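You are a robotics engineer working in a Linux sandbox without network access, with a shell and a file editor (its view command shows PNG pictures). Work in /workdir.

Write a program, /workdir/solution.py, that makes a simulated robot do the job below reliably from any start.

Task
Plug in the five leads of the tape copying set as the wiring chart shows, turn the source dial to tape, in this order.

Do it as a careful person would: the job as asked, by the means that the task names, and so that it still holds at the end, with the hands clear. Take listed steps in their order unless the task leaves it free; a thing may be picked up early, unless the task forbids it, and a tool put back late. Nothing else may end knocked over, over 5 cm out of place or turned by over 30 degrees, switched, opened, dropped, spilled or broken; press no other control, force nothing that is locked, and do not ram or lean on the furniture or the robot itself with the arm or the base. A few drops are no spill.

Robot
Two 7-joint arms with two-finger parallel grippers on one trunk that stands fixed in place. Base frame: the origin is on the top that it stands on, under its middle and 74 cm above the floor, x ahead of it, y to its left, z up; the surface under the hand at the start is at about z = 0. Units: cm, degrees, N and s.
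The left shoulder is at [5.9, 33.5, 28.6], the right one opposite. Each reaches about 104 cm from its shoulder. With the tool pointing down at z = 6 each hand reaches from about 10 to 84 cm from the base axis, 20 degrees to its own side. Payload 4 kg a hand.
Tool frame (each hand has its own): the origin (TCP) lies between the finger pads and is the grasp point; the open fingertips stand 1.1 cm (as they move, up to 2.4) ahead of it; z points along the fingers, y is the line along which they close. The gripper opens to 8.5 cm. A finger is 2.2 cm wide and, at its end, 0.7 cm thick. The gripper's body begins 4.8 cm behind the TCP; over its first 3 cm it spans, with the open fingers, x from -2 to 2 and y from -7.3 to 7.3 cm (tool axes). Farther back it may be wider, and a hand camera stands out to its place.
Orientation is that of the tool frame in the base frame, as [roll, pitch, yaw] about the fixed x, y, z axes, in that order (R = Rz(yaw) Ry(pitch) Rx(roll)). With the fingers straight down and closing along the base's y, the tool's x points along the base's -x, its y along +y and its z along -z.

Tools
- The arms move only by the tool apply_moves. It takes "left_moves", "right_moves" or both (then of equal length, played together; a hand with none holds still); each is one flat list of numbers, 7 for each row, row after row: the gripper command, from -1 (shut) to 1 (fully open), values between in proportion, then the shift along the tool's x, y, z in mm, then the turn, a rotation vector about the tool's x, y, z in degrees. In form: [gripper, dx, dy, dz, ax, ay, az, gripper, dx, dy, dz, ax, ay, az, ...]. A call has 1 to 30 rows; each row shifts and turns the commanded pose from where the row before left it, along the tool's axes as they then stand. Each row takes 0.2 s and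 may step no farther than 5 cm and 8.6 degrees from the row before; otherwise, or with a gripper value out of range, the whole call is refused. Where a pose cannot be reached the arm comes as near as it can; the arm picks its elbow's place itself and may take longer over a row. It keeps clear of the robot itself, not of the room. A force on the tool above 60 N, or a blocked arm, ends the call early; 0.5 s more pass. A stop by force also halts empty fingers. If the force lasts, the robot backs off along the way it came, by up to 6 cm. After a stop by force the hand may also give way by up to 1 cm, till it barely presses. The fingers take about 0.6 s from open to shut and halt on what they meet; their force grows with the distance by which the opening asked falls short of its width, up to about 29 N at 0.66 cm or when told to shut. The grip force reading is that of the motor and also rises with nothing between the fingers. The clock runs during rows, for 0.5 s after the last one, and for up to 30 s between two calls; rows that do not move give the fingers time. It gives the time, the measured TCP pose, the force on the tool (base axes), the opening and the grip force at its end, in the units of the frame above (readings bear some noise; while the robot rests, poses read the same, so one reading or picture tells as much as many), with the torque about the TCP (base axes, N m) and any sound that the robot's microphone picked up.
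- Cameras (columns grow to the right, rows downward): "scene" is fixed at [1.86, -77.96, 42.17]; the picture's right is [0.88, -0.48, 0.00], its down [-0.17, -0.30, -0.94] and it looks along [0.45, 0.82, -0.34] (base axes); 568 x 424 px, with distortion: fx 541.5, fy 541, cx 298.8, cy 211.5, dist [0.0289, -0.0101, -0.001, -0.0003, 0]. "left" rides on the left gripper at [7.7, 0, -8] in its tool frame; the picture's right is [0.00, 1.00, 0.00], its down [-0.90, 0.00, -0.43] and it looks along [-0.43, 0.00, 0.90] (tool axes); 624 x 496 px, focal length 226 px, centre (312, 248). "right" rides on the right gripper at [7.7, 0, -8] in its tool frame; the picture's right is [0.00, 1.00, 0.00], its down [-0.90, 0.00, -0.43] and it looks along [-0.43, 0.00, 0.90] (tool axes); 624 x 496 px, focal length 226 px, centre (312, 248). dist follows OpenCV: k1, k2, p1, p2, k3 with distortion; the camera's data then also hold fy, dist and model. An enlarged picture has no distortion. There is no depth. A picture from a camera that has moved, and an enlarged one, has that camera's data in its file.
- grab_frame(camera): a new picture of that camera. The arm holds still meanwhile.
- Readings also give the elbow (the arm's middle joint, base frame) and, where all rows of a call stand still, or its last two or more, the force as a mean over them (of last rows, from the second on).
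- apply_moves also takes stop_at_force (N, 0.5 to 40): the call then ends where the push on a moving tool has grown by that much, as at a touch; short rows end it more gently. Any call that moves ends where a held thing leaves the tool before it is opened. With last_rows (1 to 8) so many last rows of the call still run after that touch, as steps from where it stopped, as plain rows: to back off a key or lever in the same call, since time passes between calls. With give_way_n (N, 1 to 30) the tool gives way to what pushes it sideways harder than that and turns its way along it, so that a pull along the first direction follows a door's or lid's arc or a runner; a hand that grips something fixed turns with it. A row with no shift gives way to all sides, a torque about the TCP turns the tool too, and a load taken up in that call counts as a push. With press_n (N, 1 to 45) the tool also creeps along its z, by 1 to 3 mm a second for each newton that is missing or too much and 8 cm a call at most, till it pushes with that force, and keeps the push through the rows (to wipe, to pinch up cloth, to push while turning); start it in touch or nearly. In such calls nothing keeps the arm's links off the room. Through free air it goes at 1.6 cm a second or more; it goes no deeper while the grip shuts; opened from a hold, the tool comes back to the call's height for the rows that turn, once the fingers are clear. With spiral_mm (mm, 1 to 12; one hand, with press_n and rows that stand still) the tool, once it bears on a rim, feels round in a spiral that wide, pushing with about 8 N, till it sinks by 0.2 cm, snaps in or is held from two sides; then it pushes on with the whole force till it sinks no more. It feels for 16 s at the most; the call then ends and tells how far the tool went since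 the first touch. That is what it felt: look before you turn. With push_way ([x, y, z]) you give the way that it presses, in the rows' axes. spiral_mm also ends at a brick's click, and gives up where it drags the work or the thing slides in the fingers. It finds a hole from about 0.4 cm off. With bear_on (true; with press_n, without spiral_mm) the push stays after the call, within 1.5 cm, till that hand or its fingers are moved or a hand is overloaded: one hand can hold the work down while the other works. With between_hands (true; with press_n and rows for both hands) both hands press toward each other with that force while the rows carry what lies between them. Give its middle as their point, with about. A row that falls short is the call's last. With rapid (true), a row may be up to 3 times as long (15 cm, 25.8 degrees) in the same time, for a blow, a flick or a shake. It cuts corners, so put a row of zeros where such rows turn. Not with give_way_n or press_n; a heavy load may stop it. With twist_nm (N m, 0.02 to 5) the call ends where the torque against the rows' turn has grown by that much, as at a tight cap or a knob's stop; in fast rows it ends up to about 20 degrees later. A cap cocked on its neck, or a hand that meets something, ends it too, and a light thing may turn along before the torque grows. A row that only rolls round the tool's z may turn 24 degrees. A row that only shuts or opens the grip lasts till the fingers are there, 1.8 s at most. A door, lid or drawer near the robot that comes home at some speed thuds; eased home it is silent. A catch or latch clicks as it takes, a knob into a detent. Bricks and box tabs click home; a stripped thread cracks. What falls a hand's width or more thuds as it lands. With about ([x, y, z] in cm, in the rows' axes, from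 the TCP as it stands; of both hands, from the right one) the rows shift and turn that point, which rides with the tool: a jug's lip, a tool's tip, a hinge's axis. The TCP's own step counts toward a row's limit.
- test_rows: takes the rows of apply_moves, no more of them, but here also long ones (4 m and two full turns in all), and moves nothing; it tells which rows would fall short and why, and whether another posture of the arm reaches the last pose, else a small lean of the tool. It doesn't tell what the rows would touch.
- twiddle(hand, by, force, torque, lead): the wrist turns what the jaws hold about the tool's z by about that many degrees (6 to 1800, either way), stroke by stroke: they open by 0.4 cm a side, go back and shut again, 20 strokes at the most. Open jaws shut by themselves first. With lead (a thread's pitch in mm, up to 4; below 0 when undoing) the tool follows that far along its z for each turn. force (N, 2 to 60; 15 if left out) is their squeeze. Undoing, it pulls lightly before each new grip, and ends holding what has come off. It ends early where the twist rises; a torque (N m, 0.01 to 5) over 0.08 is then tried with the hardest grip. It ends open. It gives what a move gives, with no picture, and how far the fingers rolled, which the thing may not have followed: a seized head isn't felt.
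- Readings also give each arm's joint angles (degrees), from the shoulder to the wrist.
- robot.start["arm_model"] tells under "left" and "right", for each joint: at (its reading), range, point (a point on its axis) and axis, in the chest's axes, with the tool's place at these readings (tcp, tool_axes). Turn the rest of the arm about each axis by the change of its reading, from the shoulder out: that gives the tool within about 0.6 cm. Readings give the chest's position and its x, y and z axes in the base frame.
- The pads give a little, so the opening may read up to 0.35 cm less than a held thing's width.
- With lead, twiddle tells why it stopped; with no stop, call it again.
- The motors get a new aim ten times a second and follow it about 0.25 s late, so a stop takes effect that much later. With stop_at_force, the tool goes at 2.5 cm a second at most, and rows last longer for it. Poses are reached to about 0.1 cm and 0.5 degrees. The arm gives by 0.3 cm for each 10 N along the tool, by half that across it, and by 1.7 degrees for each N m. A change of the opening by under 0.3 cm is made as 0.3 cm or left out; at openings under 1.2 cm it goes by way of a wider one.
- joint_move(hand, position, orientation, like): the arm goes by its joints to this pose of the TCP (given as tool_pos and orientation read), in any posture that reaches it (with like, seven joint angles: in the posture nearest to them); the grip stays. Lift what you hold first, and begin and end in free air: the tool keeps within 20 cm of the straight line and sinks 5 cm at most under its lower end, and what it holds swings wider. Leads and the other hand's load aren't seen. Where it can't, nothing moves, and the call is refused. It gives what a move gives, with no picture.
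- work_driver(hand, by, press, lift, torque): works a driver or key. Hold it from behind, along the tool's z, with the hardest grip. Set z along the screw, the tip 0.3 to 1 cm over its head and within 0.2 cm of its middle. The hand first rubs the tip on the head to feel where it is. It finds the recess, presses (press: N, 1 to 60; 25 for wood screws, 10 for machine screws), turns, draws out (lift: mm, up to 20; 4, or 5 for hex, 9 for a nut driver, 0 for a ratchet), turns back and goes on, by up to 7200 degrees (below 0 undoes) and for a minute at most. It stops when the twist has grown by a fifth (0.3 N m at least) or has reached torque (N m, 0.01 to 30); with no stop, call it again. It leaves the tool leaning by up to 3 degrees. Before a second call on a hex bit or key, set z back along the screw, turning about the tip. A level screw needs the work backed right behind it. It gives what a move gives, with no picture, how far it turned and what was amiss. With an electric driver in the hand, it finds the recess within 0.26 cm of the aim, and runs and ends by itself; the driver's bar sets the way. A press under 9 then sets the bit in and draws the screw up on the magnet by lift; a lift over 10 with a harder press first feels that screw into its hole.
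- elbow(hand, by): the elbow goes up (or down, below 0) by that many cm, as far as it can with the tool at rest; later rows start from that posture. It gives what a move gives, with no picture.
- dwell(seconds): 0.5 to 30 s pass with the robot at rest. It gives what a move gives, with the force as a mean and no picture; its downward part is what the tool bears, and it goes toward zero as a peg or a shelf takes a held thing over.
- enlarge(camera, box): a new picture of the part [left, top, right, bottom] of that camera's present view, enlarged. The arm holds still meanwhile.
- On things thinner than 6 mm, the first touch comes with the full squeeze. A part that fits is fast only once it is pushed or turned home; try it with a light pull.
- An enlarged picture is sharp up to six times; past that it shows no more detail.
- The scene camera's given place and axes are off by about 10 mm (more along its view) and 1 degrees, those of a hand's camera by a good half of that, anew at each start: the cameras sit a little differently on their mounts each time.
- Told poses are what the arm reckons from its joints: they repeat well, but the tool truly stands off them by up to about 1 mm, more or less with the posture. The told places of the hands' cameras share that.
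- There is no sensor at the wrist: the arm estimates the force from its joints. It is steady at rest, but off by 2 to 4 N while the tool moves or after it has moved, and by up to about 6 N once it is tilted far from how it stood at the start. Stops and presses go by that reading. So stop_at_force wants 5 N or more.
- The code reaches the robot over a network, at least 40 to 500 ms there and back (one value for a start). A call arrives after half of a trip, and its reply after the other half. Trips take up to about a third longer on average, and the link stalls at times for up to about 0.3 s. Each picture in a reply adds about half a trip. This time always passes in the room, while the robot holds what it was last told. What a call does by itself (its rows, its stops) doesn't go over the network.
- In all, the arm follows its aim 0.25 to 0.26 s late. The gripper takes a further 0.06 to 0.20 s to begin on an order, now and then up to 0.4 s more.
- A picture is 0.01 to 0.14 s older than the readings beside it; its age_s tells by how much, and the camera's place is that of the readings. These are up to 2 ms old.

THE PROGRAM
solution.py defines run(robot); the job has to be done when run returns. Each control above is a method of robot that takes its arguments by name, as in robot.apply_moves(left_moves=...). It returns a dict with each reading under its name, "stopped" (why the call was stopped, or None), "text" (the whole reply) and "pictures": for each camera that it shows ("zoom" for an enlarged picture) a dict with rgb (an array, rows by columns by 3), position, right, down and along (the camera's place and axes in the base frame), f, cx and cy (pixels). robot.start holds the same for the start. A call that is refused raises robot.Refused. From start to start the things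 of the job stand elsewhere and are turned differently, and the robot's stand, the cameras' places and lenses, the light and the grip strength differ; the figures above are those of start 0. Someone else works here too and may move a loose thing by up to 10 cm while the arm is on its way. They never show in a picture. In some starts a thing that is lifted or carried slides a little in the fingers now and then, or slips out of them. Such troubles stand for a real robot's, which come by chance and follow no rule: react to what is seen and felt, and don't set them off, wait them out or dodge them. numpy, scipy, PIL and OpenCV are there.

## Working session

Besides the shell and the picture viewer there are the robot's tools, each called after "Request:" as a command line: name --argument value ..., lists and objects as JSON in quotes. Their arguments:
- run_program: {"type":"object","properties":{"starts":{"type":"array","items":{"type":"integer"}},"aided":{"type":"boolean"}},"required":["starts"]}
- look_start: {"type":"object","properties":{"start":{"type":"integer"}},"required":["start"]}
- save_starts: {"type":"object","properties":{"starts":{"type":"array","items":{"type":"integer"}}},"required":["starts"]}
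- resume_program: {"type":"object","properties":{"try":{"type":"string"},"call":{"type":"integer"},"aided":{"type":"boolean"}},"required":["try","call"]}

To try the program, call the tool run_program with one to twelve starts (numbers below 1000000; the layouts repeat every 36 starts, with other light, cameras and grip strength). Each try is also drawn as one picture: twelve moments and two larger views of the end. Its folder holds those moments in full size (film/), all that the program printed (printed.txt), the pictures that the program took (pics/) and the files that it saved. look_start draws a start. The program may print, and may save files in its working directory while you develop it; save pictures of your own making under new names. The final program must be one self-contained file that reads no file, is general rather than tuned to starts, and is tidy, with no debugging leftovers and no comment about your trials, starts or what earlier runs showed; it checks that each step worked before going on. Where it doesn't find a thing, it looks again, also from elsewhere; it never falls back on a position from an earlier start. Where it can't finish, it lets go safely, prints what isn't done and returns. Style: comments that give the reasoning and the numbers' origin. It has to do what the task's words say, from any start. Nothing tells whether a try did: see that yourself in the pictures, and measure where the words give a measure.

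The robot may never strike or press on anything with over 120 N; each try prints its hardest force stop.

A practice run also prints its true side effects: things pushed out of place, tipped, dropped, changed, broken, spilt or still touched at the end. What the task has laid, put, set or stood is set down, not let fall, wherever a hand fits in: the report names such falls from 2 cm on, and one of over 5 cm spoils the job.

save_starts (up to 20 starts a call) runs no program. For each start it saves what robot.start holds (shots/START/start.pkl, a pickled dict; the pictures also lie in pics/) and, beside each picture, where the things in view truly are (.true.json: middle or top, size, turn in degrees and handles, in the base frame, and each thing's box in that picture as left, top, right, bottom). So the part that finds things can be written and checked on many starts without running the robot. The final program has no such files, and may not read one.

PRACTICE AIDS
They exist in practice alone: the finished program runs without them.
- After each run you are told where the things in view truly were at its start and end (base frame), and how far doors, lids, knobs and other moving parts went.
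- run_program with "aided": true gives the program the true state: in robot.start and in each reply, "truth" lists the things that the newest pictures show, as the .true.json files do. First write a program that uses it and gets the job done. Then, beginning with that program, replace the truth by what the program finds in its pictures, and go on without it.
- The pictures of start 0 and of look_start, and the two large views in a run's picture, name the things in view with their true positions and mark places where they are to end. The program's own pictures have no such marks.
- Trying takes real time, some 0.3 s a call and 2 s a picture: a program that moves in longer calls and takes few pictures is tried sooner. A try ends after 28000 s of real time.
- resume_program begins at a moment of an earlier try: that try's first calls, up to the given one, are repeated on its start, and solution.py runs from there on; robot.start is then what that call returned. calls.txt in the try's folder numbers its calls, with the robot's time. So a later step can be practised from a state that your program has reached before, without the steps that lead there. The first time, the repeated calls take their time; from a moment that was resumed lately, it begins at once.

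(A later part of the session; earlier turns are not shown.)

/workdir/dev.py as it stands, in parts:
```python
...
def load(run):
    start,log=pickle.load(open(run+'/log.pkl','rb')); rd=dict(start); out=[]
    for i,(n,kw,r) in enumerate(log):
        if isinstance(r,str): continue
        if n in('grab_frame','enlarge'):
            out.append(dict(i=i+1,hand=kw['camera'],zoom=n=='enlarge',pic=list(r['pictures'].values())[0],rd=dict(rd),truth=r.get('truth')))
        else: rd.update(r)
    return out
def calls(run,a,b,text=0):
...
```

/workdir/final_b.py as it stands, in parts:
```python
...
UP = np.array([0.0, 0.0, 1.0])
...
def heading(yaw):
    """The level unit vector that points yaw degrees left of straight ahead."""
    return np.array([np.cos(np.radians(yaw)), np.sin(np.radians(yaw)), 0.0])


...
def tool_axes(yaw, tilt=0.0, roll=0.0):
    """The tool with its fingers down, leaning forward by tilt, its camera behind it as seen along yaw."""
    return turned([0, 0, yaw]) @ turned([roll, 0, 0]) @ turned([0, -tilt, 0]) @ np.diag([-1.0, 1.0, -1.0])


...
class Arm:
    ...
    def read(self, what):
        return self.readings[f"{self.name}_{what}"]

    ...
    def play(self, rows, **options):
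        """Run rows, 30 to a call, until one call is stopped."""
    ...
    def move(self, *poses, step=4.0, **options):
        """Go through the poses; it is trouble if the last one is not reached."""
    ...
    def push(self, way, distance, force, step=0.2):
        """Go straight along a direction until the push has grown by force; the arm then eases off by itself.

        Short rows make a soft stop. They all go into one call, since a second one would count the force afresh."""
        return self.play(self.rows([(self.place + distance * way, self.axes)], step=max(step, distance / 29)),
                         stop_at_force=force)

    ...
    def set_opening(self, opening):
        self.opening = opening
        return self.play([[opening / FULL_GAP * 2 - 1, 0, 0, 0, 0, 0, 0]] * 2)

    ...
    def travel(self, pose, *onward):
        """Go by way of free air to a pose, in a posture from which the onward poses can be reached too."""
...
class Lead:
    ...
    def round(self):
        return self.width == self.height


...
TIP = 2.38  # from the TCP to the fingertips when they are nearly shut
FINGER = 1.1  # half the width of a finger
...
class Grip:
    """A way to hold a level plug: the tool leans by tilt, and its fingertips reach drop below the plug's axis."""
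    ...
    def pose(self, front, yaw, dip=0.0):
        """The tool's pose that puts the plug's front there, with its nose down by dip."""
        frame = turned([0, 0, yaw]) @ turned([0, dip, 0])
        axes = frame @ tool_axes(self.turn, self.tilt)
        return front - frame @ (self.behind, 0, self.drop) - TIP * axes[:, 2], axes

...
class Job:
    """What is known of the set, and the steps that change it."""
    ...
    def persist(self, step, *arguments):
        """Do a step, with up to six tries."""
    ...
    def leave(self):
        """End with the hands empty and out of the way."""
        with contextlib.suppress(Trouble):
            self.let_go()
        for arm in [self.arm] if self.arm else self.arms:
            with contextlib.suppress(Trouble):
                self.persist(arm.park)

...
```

View /workdir/runs/034_start9/film.png

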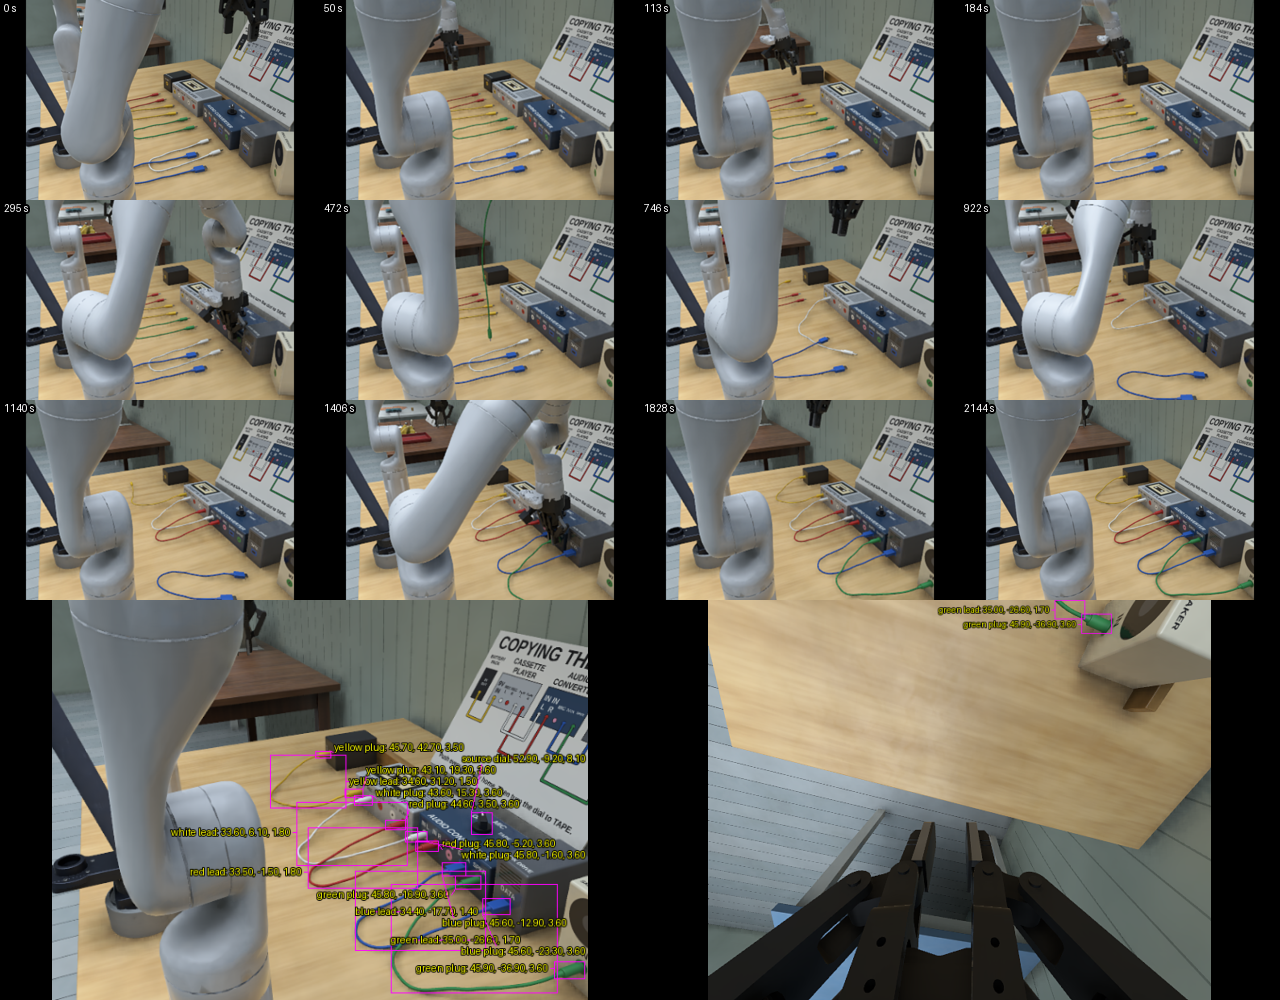

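```bash
cd /workdir; ls runs/034_start9/pics | grep png | head -90 | tr '\n' ' '; cat mont.py
```

```text
000_left.png 000_right.png 000_scene.png 009_left.png 012_left.png 014_left.png 016_left.png 019_left.png 021_left.png 024_left.png 026_left.png 030_zoom.png 033_zoom.png 038_zoom.png 041_zoom.png 044_zoom.png 046_zoom.png 049_zoom.png 075_zoom.png 077_zoom.png 080_zoom.png 084_zoom.png 087_zoom.png 090_zoom.png 094_zoom.png 097_zoom.png 1000_zoom.png 1001_zoom.png 1007_zoom.png 100_zoom.png 1010_zoom.png 1013_zoom.png 1029_zoom.png 1030_zoom.png 1034_zoom.png 1035_zoom.png 1038_zoom.png 1041_zoom.png 1044_zoom.png 104_zoom.png 1059_zoom.png 105_zoom.png 1062_zoom.png 1065_zoom.png 1068_zoom.png 1071_zoom.png 1074_zoom.png 1077_zoom.png 1084_zoom.png 1087_zoom.png 108_zoom.png 1090_zoom.png 1091_zoom.png 1095_zoom.png 1096_zoom.png 1099_zoom.png 1102_zoom.png 1105_zoom.png 1117_zoom.png 1118_zoom.png 1121_zoom.png 1122_zoom.png 1128_zoom.png 1129_zoom.png 1133_zoom.png 1134_zoom.png 1137_zoom.png 1140_zoom.png 1143_zoom.png 1146_zoom.png 1149_zoom.png 1150_zoom.png 1153_zoom.png 1156_zoom.png 1159_zoom.png 1175_zoom.png 1176_zoom.png 1183_zoom.png 1184_zoom.png 1187_zoom.png 1190_zoom.png 1193_zoom.png 1208_zoom.png 1209_zoom.png 120_zoom.png 1213_zoom.png 1216_zoom.png 121_zoom.png 1228_zoom.png 1229_zoom.png import sys, cv2, numpy as np
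def mont(ims, cols, labels=None):
    h=max(i.shape[0] for i in ims); w=max(i.shape[1] for i in ims)
    rows=(len(ims)+cols-1)//cols
    M=np.zeros((rows*h,cols*w,3),np.uint8)
    for k,i in enumerate(ims):
        i=i.copy()
        if i.ndim==2: i=cv2.cvtColor(i,cv2.COLOR_GRAY2BGR)
        if labels: cv2.putText(i,str(labels[k]),(4,16),0,0.55,(0,0,255),2)
        M[k//cols*h:k//cols*h+i.shape[0],k%cols*w:k%cols*w+i.shape[1]]=i
    return M
if __name__=='__main__':
    out,cols,sc=sys.argv[1],int(sys.argv[2]),float(sys.argv[3])
    fs=sys.argv[4:]
    ims=[cv2.resize(cv2.imread(f),None,fx=sc,fy=sc,interpolation=cv2.INTER_AREA if sc<1 else cv2.INTER_CUBIC) for f in fs]
    cv2.imwrite(out,mont(ims,cols,[f.split('/')[-1][:-4] if 'shots' not in f else f.split('/')[1] for f in fs]))
```

```bash
cd /workdir; P=runs/034_start9/pics; python3 mont.py v/a.png 4 0.5 $P/030_zoom.png $P/033_zoom.png $P/038_zoom.png $P/041_zoom.png $P/044_zoom.png $P/046_zoom.png $P/049_zoom.png $P/075_zoom.png $P/077_zoom.png $P/080_zoom.png $P/084_zoom.png $P/087_zoom.png $P/090_zoom.png $P/094_zoom.png $P/097_zoom.png $P/100_zoom.png
```

```text
(no output)
```

View /workdir/v/a.png

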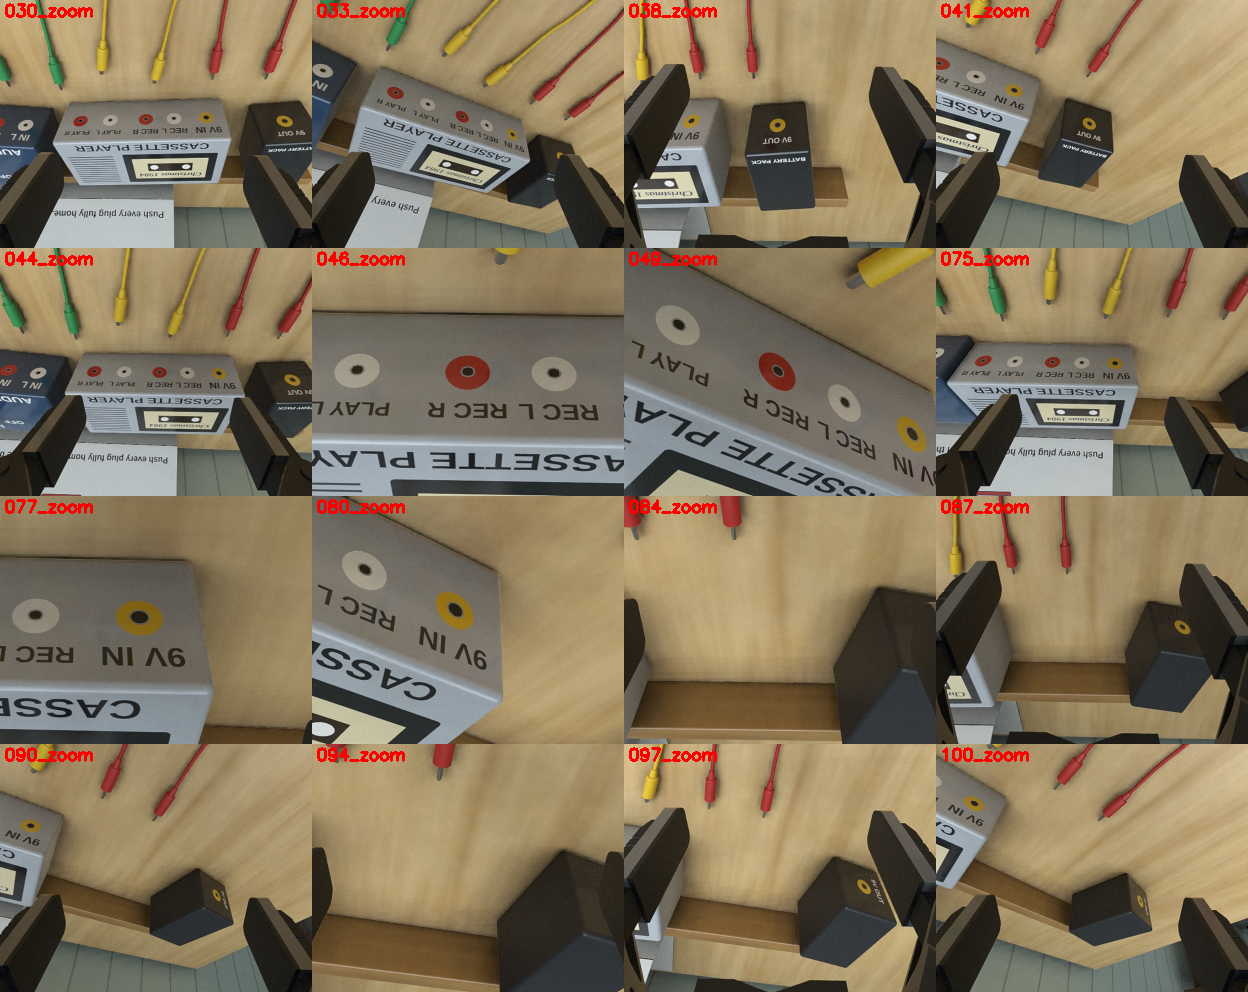

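```bash
cd /workdir; cat > probe.py <<'EOF'
def run(robot):
    print(robot.start["text"])
    robot.grab_frame(camera="scene")
    robot.grab_frame(camera="left")
EOF
cp probe.py solution.py; cat runs/034_start9/pics/049_zoom.json | head -30; sed -n 1,5p runs/034_start9/calls.txt
```

```text
{"position": [29.84, 5.72, 19.09], "right": [-0.6135, 0.7897, -0.003], "down": [0.5526, 0.432, 0.7127], "along": [0.5641, 0.4356, -0.7015], "f": 1129.9, "cx": 319.5, "cy": 155.6, "age_s": 0.04}1 1.1 s apply_moves
2 6.2 s joint_move
3 7.6 s apply_moves
4 10.1 s joint_move
5 16.2 s joint_move
```

Request:
resume_program --try "034_start9" --call 45

```text
start 9: the program ran to its end; ended at 71 s after 2 calls; force stops 0; side effects: none; picture: runs/035_start9/film.png
truly, at the start (base frame, cm): red lead middle [26.0, 27.7, 0.3]; red plug middle [37.8, 31.1, 0.6], turned -89.0 degrees; red plug middle [37.9, 24.7, 0.6], turned -89.0 degrees; yellow lead middle [26.8, 17.5, 0.3]; yellow plug middle [38.8, 18.2, 0.6], turned -102.0 degrees; yellow plug middle [37.5, 12.0, 0.6], turned -102.0 degrees; green lead middle [27.7, 3.9, 0.3]; green plug middle [39.8, 6.1, 0.6], turned -94.0 degrees; green plug middle [39.3, -0.3, 0.6], turned -94.0 degrees; white lead middle [27.9, -13.2, 0.3]; white plug middle [39.6, -9.5, 0.6], turned -87.0 degrees; white plug middle [39.9, -15.9, 0.6], turned -87.0 degrees; blue lead middle [20.5, -15.8, 0.4]; blue plug middle [32.5, -14.0, 0.5], turned -97.0 degrees; blue plug middle [31.6, -20.4, 0.5], turned -97.0 degrees; source dial middle [51.0, -7.0, 8.1], turned to 0.0 degrees (shut 0.0, open 120.0)
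truly, at the end (base frame, cm): red lead middle [26.0, 27.7, 0.3]; red plug middle [37.8, 31.1, 0.6], turned -89.0 degrees; red plug middle [37.9, 24.7, 0.6], turned -89.0 degrees; yellow lead middle [26.8, 17.5, 0.3]; yellow plug middle [38.8, 18.2, 0.6], turned -102.0 degrees; yellow plug middle [37.5, 12.0, 0.6], turned -102.0 degrees; green lead middle [27.7, 3.9, 0.3]; green plug middle [39.8, 6.1, 0.6], turned -94.0 degrees; green plug middle [39.3, -0.3, 0.6], turned -94.0 degrees; white lead middle [27.9, -13.2, 0.3]; white plug middle [39.6, -9.5, 0.6], turned -87.0 degrees; white plug middle [39.9, -15.9, 0.6], turned -87.0 degrees; blue lead middle [20.5, -15.8, 0.4]; blue plug middle [32.5, -14.0, 0.5], turned -97.0 degrees; blue plug middle [31.6, -20.4, 0.5], turned -97.0 degrees; source dial middle [51.0, -7.0, 8.1], turned to 0.0 degrees (shut 0.0, open 120.0)
truly, parts that move: source dial turns from 0 (shut) to 120 (open) degrees: 0 at the start, 0 to 0 on the way, 0 at the end
time: 70.3
left_tool_pos: [44.46, 22.56, 5.37]
left_orientation: [179.8, 9.6, -177.4]
left_contact_force: [-1.4, 0.3, 1.7]
left_moment: [-0.13, 0.07, 0.08]
left_finger_gap: 0.0
left_grasp_force: 34.5
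left_joint angles: [-26.9, 60.2, -74.2, 122.4, 81.5, 62.7, 85.8]
left_elbow: [37.8, 50.29, 50.0]
right_tool_pos: [31.97, -60.0, 28.0]
right_orientation: [-180.0, 0.1, 105.0]
right_contact_force: [0.6, 0.8, 0.6]
right_moment: [-0.06, 0.07, 0.18]
right_finger_gap: 8.53
right_grasp_force: 0.1
right_joint angles: [-83.6, 16.5, -48.0, 98.3, 13.0, 70.9, 137.5]
right_elbow: [6.51, -44.51, 69.1]
left joints allow a turn about the tool's z of: [90.0, -360.0]
chest position: [0.01, 0.02, 28.56]
chest axes: [[1.0, 0.0, 0.0], [0.0, 1.0, 0.0], [0.0, 0.0, 1.0]]
stopped in row 18 (left hand): the force on the tool changed by as much as was asked; the commanded pose now lies on the row's line, as far along as the tool got
```

Request:
resume_program --try "034_start9" --call 50

```text
start 9: the program ran to its end; ended at 83 s after 2 calls; force stops 0; side effects: sp deck is still touched; picture: runs/036_start9/film.png
truly, at the start (base frame, cm): red lead middle [26.0, 27.7, 0.3]; red plug middle [37.8, 31.1, 0.6], turned -89.0 degrees; red plug middle [37.9, 24.7, 0.6], turned -89.0 degrees; yellow lead middle [26.8, 17.5, 0.3]; yellow plug middle [38.8, 18.2, 0.6], turned -102.0 degrees; yellow plug middle [37.5, 12.0, 0.6], turned -102.0 degrees; green lead middle [27.7, 3.9, 0.3]; green plug middle [39.8, 6.1, 0.6], turned -94.0 degrees; green plug middle [39.3, -0.3, 0.6], turned -94.0 degrees; white lead middle [27.9, -13.2, 0.3]; white plug middle [39.6, -9.5, 0.6], turned -87.0 degrees; white plug middle [39.9, -15.9, 0.6], turned -87.0 degrees; blue lead middle [20.5, -15.8, 0.4]; blue plug middle [32.5, -14.0, 0.5], turned -97.0 degrees; blue plug middle [31.6, -20.4, 0.5], turned -97.0 degrees; source dial middle [51.0, -7.0, 8.1], turned to 0.0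 degrees (shut 0.0, open 120.0)
truly, at the end (base frame, cm): red lead middle [26.0, 27.7, 0.3]; red plug middle [37.8, 31.1, 0.6], turned -89.0 degrees; red plug middle [37.9, 24.7, 0.6], turned -89.0 degrees; yellow lead middle [26.8, 17.5, 0.3]; yellow plug middle [38.8, 18.2, 0.6], turned -102.0 degrees; yellow plug middle [37.5, 12.0, 0.6], turned -102.0 degrees; green lead middle [27.7, 3.9, 0.3]; green plug middle [39.8, 6.1, 0.6], turned -94.0 degrees; green plug middle [39.3, -0.3, 0.6], turned -94.0 degrees; white lead middle [27.9, -13.2, 0.3]; white plug middle [39.6, -9.5, 0.6], turned -87.0 degrees; white plug middle [39.9, -15.9, 0.6], turned -87.0 degrees; blue lead middle [20.5, -15.8, 0.4]; blue plug middle [32.5, -14.0, 0.5], turned -97.0 degrees; blue plug middle [31.6, -20.4, 0.5], turned -97.0 degrees; source dial middle [51.0, -7.0, 8.1], turned to 0.0 degrees (shut 0.0, open 120.0)
truly, parts that move: source dial turns from 0 (shut) to 120 (open) degrees: 0 at the start, 0 to 0 on the way, 0 at the end
time: 82.5
left_tool_pos: [45.47, 10.43, 5.52]
left_orientation: [-179.6, 8.7, -177.8]
left_contact_force: [-2.6, 2.6, 1.8]
left_moment: [-0.43, -0.14, 0.13]
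left_finger_gap: 0.0
left_grasp_force: 34.5
left_joint angles: [-7.3, 59.9, -69.0, 110.3, 75.5, 62.8, 82.2]
left_elbow: [41.7, 38.49, 50.2]
right_tool_pos: [31.97, -60.01, 28.0]
right_orientation: [-180.0, 0.1, 105.0]
right_contact_force: [0.6, 0.6, 0.5]
right_moment: [-0.02, 0.08, 0.18]
right_finger_gap: 8.53
right_grasp_force: 0.1
right_joint angles: [-83.6, 16.5, -48.0, 98.3, 13.0, 70.9, 137.5]
right_elbow: [6.51, -44.51, 69.1]
left joints allow a turn about the tool's z of: [90.0, -360.0]
chest position: [0.01, 0.02, 28.56]
chest axes: [[1.0, 0.0, 0.0], [0.0, 1.0, 0.0], [0.0, 0.0, 1.0]]
stopped in row 23 (left hand): the force on the tool changed by as much as was asked; the commanded pose now lies on the row's line, as far along as the tool got
```

Request:
resume_program --try "034_start9" --call 55

```text
start 9: the program ran to its end; ended at 96 s after 2 calls; force stops 1, the hardest at 174 N; side effects: sp pack tipped; picture: runs/037_start9/film.png
truly, at the start (base frame, cm): red lead middle [26.0, 27.7, 0.3]; red plug middle [37.8, 31.1, 0.6], turned -89.0 degrees; red plug middle [37.9, 24.7, 0.6], turned -89.0 degrees; yellow lead middle [26.8, 17.5, 0.3]; yellow plug middle [38.8, 18.2, 0.6], turned -102.0 degrees; yellow plug middle [37.5, 12.0, 0.6], turned -102.0 degrees; green lead middle [27.7, 3.9, 0.3]; green plug middle [39.8, 6.1, 0.6], turned -94.0 degrees; green plug middle [39.3, -0.3, 0.6], turned -94.0 degrees; white lead middle [27.9, -13.2, 0.3]; white plug middle [39.6, -9.5, 0.6], turned -87.0 degrees; white plug middle [39.9, -15.9, 0.6], turned -87.0 degrees; blue lead middle [20.5, -15.8, 0.4]; blue plug middle [32.5, -14.0, 0.5], turned -97.0 degrees; blue plug middle [31.6, -20.4, 0.5], turned -97.0 degrees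; source dial middle [51.0, -7.0, 8.1], turned to 0.0 degrees (shut 0.0, open 120.0)
truly, at the end (base frame, cm): red lead middle [26.0, 27.7, 0.3]; red plug middle [37.8, 31.1, 0.6], turned -89.0 degrees; red plug middle [37.9, 24.7, 0.6], turned -89.0 degrees; yellow lead middle [26.8, 17.5, 0.3]; yellow plug middle [38.8, 18.2, 0.6], turned -102.0 degrees; yellow plug middle [37.5, 12.0, 0.6], turned -102.0 degrees; green lead middle [27.7, 3.9, 0.3]; green plug middle [39.8, 6.1, 0.6], turned -94.0 degrees; green plug middle [39.3, -0.3, 0.6], turned -94.0 degrees; white lead middle [27.9, -13.2, 0.3]; white plug middle [39.6, -9.5, 0.6], turned -87.0 degrees; white plug middle [39.9, -15.9, 0.6], turned -87.0 degrees; blue lead middle [20.5, -15.8, 0.4]; blue plug middle [32.5, -14.0, 0.5], turned -97.0 degrees; blue plug middle [31.6, -20.4, 0.5], turned -97.0 degrees; source dial middle [51.4, -9.0, 8.1], turned to 0.0 degrees (shut 0.0, open 120.0)
truly, parts that move: source dial turns from 0 (shut) to 120 (open) degrees: 0 at the start, 0 to 0 on the way, 0 at the end
time: 94.8
left_tool_pos: [45.28, 28.58, 6.86]
left_orientation: [167.0, 10.7, -171.3]
left_contact_force: [-1.1, 6.6, 5.4]
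left_moment: [-0.72, -0.16, -0.14]
left_finger_gap: 0.0
left_grasp_force: 0.0
left_joint angles: [-23.1, 55.2, -68.1, 118.8, 76.2, 70.6, 83.8]
left_elbow: [37.1, 47.29, 53.1]
right_tool_pos: [31.95, -60.01, 28.0]
right_orientation: [-180.0, 0.1, 104.9]
right_contact_force: [-0.4, 0.2, -0.1]
right_moment: [-0.05, -0.08, 0.19]
right_finger_gap: 8.53
right_grasp_force: 0.1
right_joint angles: [-83.6, 16.5, -47.9, 98.3, 12.9, 70.9, 137.5]
right_elbow: [6.51, -44.51, 69.1]
left joints allow a turn about the tool's z of: [90.0, -360.0]
chest position: [0.01, 0.02, 28.56]
chest axes: [[1.0, -0.0002, 0.0002], [0.0002, 1.0, 0.0], [-0.0002, 0.0, 1.0]]
stops so far: 1, the hardest at 174 N
stopped in row 24 (left hand): the force on the tool passed its limit at 174 N (the readings are from after the stop); the commanded pose is now the measured one
```

```bash
cd /workdir; cat > solution.py <<'EOF'
import numpy as np
def show(tag, r):
    print(tag, r["time"], r["left_tool_pos"], r["left_orientation"], r["left_contact_force"], r["left_moment"], r["left_finger_gap"], r["left_grasp_force"], r.get("stopped"))
def run(robot):
    from scipy.spatial.transform import Rotation
    r = robot.start
    show("start", r)
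    axes = Rotation.from_euler("xyz", r["left_orientation"], degrees=True).as_matrix()
    yaw = np.arctan2(-axes[0, 1], axes[1, 1])
    way = np.array([np.cos(yaw), np.sin(yaw), 0])
    d = axes.T @ way * 2.07
    robot.enlarge(camera="left", box=[208, 220, 416, 386])
    r = robot.apply_moves(left_moves=[-1, *d, 0, 0, 0] * 14); show("14", r)
    robot.enlarge(camera="left", box=[208, 220, 416, 386])
    for k in range(15, 30):
        r = robot.apply_moves(left_moves=[-1, *d, 0, 0, 0]); show(k, r)
        if k in (20, 23): robot.enlarge(camera="left", box=[208, 220, 416, 386])
        if np.linalg.norm(r["left_contact_force"]) > 30: break
    robot.enlarge(camera="left", box=[208, 220, 416, 386])
    robot.enlarge(camera="scene", box=[250, 80, 450, 230])
EOF
cat dev.py | head -40; ls runs/033_start201129
```

```text
import pickle, glob, sys, time
import numpy as np, cv2
from mont import mont
np.set_printoptions(precision=2,suppress=True,linewidth=170)
for f in sorted(glob.glob('src/[a-m]_*.py')): exec(compile(open(f).read(),f,'exec'))
def load(run):
    start,log=pickle.load(open(run+'/log.pkl','rb')); rd=dict(start); out=[]
    for i,(n,kw,r) in enumerate(log):
        if isinstance(r,str): continue
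        if n in('grab_frame','enlarge'):
            out.append(dict(i=i+1,hand=kw['camera'],zoom=n=='enlarge',pic=list(r['pictures'].values())[0],rd=dict(rd),truth=r.get('truth')))
        else: rd.update(r)
    return out
def calls(run,a,b,text=0):
    start,log=pickle.load(open(run+'/log.pkl','rb'))
    for i in range(a,b+1):
        n,kw,r=log[i-1]
        if isinstance(r,str): print(i,n,'REFUSED',r[:150]); continue
        if 'time' not in r or n in('enlarge','grab_frame','test_rows'): continue
        h=kw.get('hand') or ('left' if 'left_moves' in kw else 'right'); m=np.array(kw.get(h+'_moves',[0]*7)).reshape(-1,7)
        print(i,r['time'],h[0],len(m),'sum',m[:,1:4].sum(0).round(0),{k:v for k,v in kw.items() if k in('press_n','stop_at_force','spiral_mm')} or '',r[h+'_tool_pos'],r[h+'_orientation'],'F',r[h+'_contact_force'],'gap',r[h+'_finger_gap'],r[h+'_grasp_force'],r.get('heard',''),(r['stopped'] or '')[:40])
        if text: print('    ',[l for l in r['text'].split('\n') if not l.startswith(('left_','right_','chest','time'))])
def pics(run,idx,cols=4,sc=.6,out='v/a.png',crop=None):
    L={l['i']:l for l in load(run)}; ims=[]
    for i in idx:
        im=L[i]['pic']['rgb'][...,::-1]
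        if crop: im=im[crop]
        ims.append(cv2.resize(im,None,fx=sc,fy=sc,interpolation=cv2.INTER_AREA))
    cv2.imwrite(out,mont(ims,cols,idx))
def maps(run,sel=None,cols=3,out='v/a.png',close=False,sc=.5):
    M=[m for m in pickle.load(open(run+'/dev.pkl','rb'))['maps'] if (m['cell']<.08)==close and (sel is None or m['i'] in sel)]
    cv2.imwrite(out,mont([cv2.resize(m['rgb'][::-1,::-1,::-1],None,fx=sc,fy=sc,interpolation=cv2.INTER_AREA) for m in M],cols,[m['i'] for m in M]))
calls.txt
dev.pkl
film
film.png
log.pkl
notes.txt
pics
printed.txt
solution.py
```

Request:
resume_program --try "034_start9" --call 54

```text
start 9: the program ran to its end; ended at 106 s after 18 calls; force stops 0; side effects: sp deck is still touched; picture: runs/038_start9/film.png
truly, at the start (base frame, cm): red lead middle [26.0, 27.7, 0.3]; red plug middle [37.8, 31.1, 0.6], turned -89.0 degrees; red plug middle [37.9, 24.7, 0.6], turned -89.0 degrees; yellow lead middle [26.8, 17.5, 0.3]; yellow plug middle [38.8, 18.2, 0.6], turned -102.0 degrees; yellow plug middle [37.5, 12.0, 0.6], turned -102.0 degrees; green lead middle [27.7, 3.9, 0.3]; green plug middle [39.8, 6.1, 0.6], turned -94.0 degrees; green plug middle [39.3, -0.3, 0.6], turned -94.0 degrees; white lead middle [27.9, -13.2, 0.3]; white plug middle [39.6, -9.5, 0.6], turned -87.0 degrees; white plug middle [39.9, -15.9, 0.6], turned -87.0 degrees; blue lead middle [20.5, -15.8, 0.4]; blue plug middle [32.5, -14.0, 0.5], turned -97.0 degrees; blue plug middle [31.6, -20.4, 0.5], turned -97.0 degrees; source dial middle [51.0, -7.0, 8.1], turned to 0.0 degrees (shut 0.0, open 120.0)
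truly, at the end (base frame, cm): red lead middle [26.0, 27.7, 0.3]; red plug middle [37.8, 31.1, 0.6], turned -89.0 degrees; red plug middle [37.9, 24.7, 0.6], turned -89.0 degrees; yellow lead middle [26.8, 17.5, 0.3]; yellow plug middle [38.8, 18.2, 0.6], turned -102.0 degrees; yellow plug middle [37.5, 12.0, 0.6], turned -102.0 degrees; green lead middle [27.7, 3.9, 0.3]; green plug middle [39.8, 6.1, 0.6], turned -94.0 degrees; green plug middle [39.3, -0.3, 0.6], turned -94.0 degrees; white lead middle [27.9, -13.2, 0.3]; white plug middle [39.6, -9.5, 0.6], turned -87.0 degrees; white plug middle [39.9, -15.9, 0.6], turned -87.0 degrees; blue lead middle [20.5, -15.8, 0.4]; blue plug middle [32.5, -14.0, 0.5], turned -97.0 degrees; blue plug middle [31.6, -20.4, 0.5], turned -97.0 degrees; source dial middle [51.0, -7.0, 8.1], turned to 0.0 degrees (shut 0.0, open 120.0)
truly, parts that move: source dial turns from 0 (shut) to 120 (open) degrees: 0 at the start, 0 to 0 on the way, 0 at the end
start 89.4 [41.67, 22.38, 5.38] [-179.9, 9.9, -177.1] [-1.1, 1.5, 2.2] [-0.26, 0.0, 0.15] 0.0 34.5 None
14 93.6 [44.61, 22.56, 5.36] [-179.9, 9.9, -177.0] [-2.2, 0.0, 2.2] [-0.14, -0.12, -0.04] 0.0 34.3 None
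15 94.9 [44.81, 22.55, 5.35] [-179.9, 9.9, -177.1] [-2.0, 0.1, 1.7] [-0.17, -0.13, -0.09] 0.0 34.3 None
16 95.8 [45.0, 22.56, 5.35] [-179.9, 9.9, -177.1] [-3.6, 1.1, 1.7] [-0.33, -0.29, -0.11] 0.0 34.1 None
17 96.8 [45.01, 22.56, 5.35] [-179.9, 9.7, -177.2] [-8.3, 1.2, 2.9] [-0.3, -0.21, -0.12] 0.0 34.5 None
18 97.8 [45.02, 22.55, 5.36] [-180.0, 9.4, -177.2] [-12.3, 2.6, 4.2] [-0.35, -0.14, -0.11] 0.0 34.5 None
19 98.7 [45.19, 22.6, 5.4] [-180.0, 9.4, -177.2] [-14.0, 2.5, 6.0] [-0.32, -0.22, -0.12] 0.0 34.8 None
20 99.6 [45.4, 22.64, 5.41] [-180.0, 9.4, -177.2] [-12.0, 2.9, 5.5] [-0.16, -0.01, -0.02] 0.0 34.7 None
21 101.0 [45.58, 22.67, 5.4] [-180.0, 9.4, -177.2] [-10.8, 3.0, 6.7] [-0.23, 0.22, -0.02] 0.0 33.8 None
22 101.9 [45.59, 22.65, 5.41] [-180.0, 9.3, -177.3] [-13.8, 2.2, 7.8] [-0.17, 0.24, -0.02] 0.0 34.0 None
23 102.8 [45.6, 22.65, 5.42] [179.9, 9.0, -177.4] [-18.5, 2.8, 9.2] [-0.24, 0.32, -0.03] 0.0 34.5 None
24 104.2 [45.62, 22.66, 5.43] [179.9, 8.7, -177.5] [-23.2, 3.0, 10.6] [-0.22, 0.4, -0.05] 0.0 34.4 None
25 105.1 [45.63, 22.66, 5.44] [179.9, 8.4, -177.6] [-27.4, 3.2, 11.8] [-0.22, 0.49, -0.06] 0.0 34.5 None
```

```bash
cd /workdir; ls runs/038_start9/pics runs/037_start9/pics; python3 mont.py v/a.png 3 0.66 $(ls runs/038_start9/pics/*zoom.png) $(ls runs/037_start9/pics/*left.png | tail -1)
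python3 - <<'EOF'
from dev import *
import pickle
start,log=pickle.load(open('runs/033_start201129/log.pkl','rb'))
for i,(n,kw,r) in enumerate(log):
    if not isinstance(r,str) and r.get('stopped') and 'limit' in r['stopped']:
        calls('runs/033_start201129',i-4,i+3,1)
EOF
```

```text
runs/037_start9/pics:
076_scene.json
076_scene.png
077_left.json
077_left.png

runs/038_start9/pics:
073_zoom.json
073_zoom.png
075_zoom.json
075_zoom.png
083_zoom.json
083_zoom.png
088_zoom.json
088_zoom.png
091_zoom.json
091_zoom.png
092_zoom.json
092_zoom.png
190 271.6 r 10 sum [-54. -28.  63.]  [43.32, -27.61, 9.44] [179.9, 9.9, 175.9] F [0.0, -1.2, 0.5] gap 8.51 0.1  
     ["right joints allow a turn about the tool's z of: [360.0, -80.0]"]
191 273.4 r 2 sum [0. 0. 0.]  [43.21, -27.58, 9.44] [180.0, 9.9, 175.9] F [1.1, -1.1, -0.2] gap 0.0 28.4  
     ["right joints allow a turn about the tool's z of: [360.0, -80.0]"]
192 275.6 r 4 sum [ 6. -0. 39.] {'stop_at_force': 10} [43.33, -27.62, 5.45] [179.9, 9.9, 175.4] F [0.1, 0.4, 1.8] gap 0.0 28.3  
     ["right joints allow a turn about the tool's z of: [360.0, -80.0]"]
193 280.5 r 25 sum [-29.   0.   5.] {'stop_at_force': 24} [45.48, -27.74, 5.54] [179.9, 9.5, 175.5] F [0.5, -1.0, 0.5] gap 0.0 28.1  stopped in row 22 (right hand): the forc
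     ["right joints allow a turn about the tool's z of: [360.0, -80.0]", 'stops so far: 1, the hardest at 60 N', 'stopped in row 22 (right hand): the force on the tool passed its limit at 60 N (the readings are from after the stop); the commanded pose is now the measured one']
194 281.5 r 2 sum [  5.  -0. -41.]  [44.24, -27.7, 9.56] [-179.9, 10.1, 175.5] F [1.1, -0.4, 0.3] gap 0.0 27.9  
     ["right joints allow a turn about the tool's z of: [360.0, -80.0]", 'stops so far: 1, the hardest at 60 N']
```

View /workdir/v/a.png

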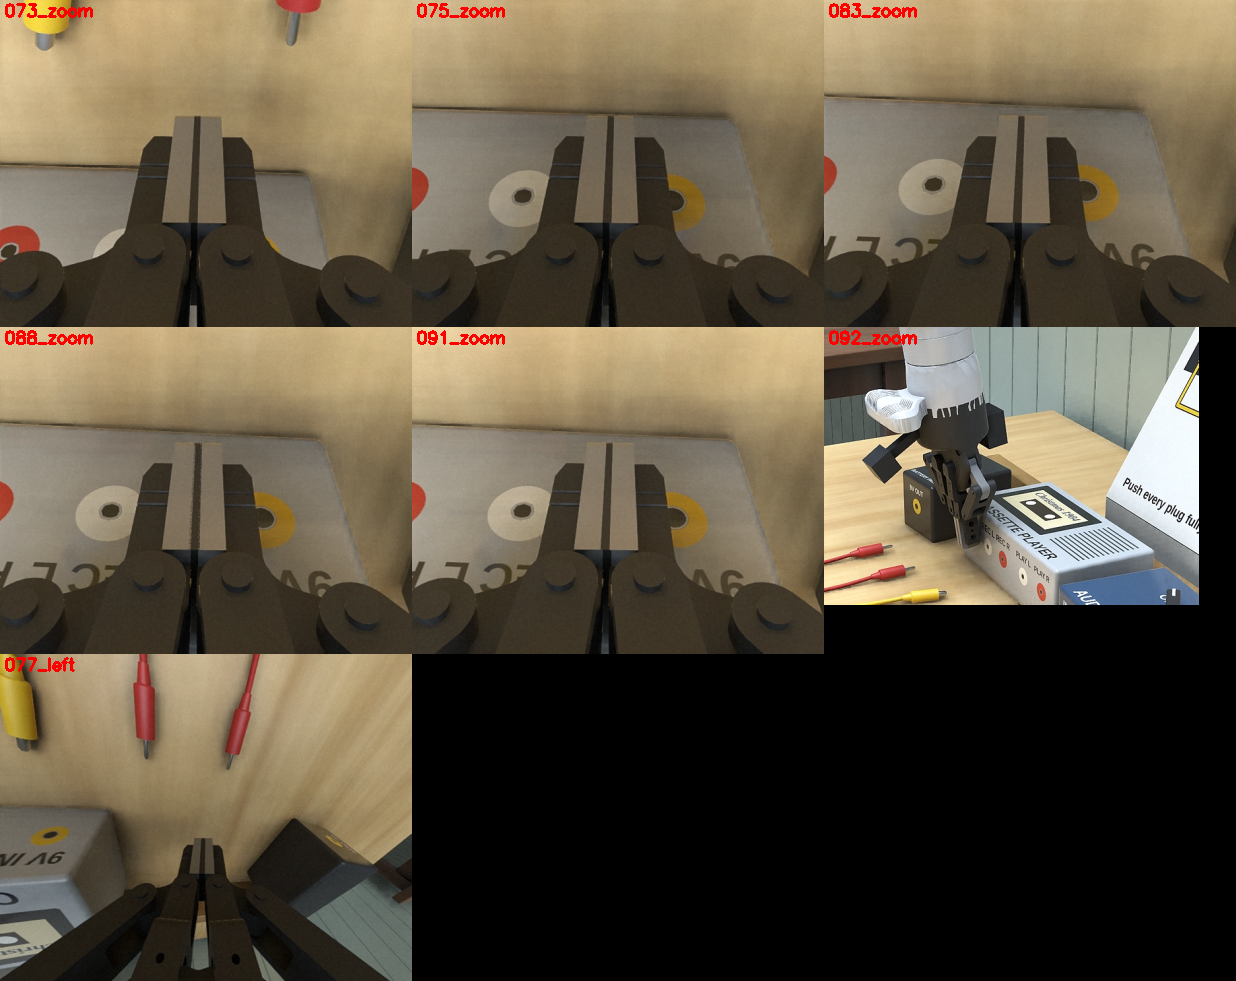

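```bash
cd /workdir; cat > stress_tail.py <<'EOF'

CONFIGS = [(10, 0.0), (4, 0.0), (22, 0.7)]
BUDGET = 1000

def run(robot):
    job = Job(robot)
    rng = np.random.default_rng(int(abs(robot.start["left_tool_pos"][0] * 1000 + robot.start["right_tool_pos"][1] * 37000)))
    battery, player, converter, drive, speaker = job.devices.values()
    counts, events = collections.Counter(), []
    try:
        for arm in job.arms:
            job.persist(arm.park)
        job.persist(job.find_converter)
        job.persist(job.find_beside, player, converter, 1)
        job.persist(job.find_beside, battery, player, 1)
        job.persist(job.settle, player, "REC R")
        arm = job.arm
        k = int(rng.integers(6))
        while arm.readings["time"] < BUDGET:
            k += 1
            tilt, opening = config = CONFIGS[k % len(CONFIGS)]
            left = 5.9 * (1 if k % 2 else -1)
            ahead = heading(player.yaw)
            touch, axes = Grip(tilt, 0.5, FINGER).pose(player.front + left * heading(player.yaw + 90), player.yaw)
            place = touch - 1.0 * ahead
            arm.travel((place + 4 * UP, axes), (place, axes), (place + 3 * ahead, axes))
            arm.set_opening(opening)
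            arm.move((place, axes), step=1.0, stop_at_force=10)
            arm.push(ahead, 3.0, 12, step=0.12)
            contact = arm.place.copy()
            hit = False
            for _ in range(10):
                poses = []
                for _ in range(3):
                    tool = tool_axes(player.yaw + rng.uniform(-2, 2), tilt + rng.uniform(-0.5, 0.5), rng.uniform(-0.3, 0.3))
                    tip = contact + TIP * axes[:, 2] + rng.uniform(-0.3, 0.3) * heading(player.yaw + 90) + rng.uniform(-0.1, 0.1) * UP
                    base = tip - TIP * tool[:, 2]
                    poses += [(base - 0.25 * ahead, tool), (base + 1.2 * ahead, tool)]
                poses.append((base - 0.25 * ahead, tool))
                rows = arm.rows(poses, step=0.37)
                reply = arm.play(rows[:30])
                counts[config] += 3
                if reply["stopped"]:
                    events.append((config, left, reply["time"], reply["stopped"][:90], reply["left_tool_pos"], np.round(contact, 1).tolist()))
                    hit = True
                    break
            arm.play(arm.rows([(arm.place - 1.5 * ahead, axes), (arm.place - 1.5 * ahead + 4 * UP, axes)]))
            if hit or k % 4 == 0:
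                if hit:
                    job.persist(job.find, player, player.front)
                job.persist(job.measure, player, "REC R")
    except Trouble as trouble:
        print("trouble", trouble)
    finally:
        job.leave()
    print(dict(counts))
    for event in events:
        print("EVENT", event)
EOF
python3 - <<'EOF'
s=open('final_b.py').read()
s=s[:s.index('def run(robot):')]
open('solution.py','w').write(s+open('stress_tail.py').read())
EOF
python3 -c "import ast;ast.parse(open('/workdir/solution.py').read())"
```

```text
(no output)
```

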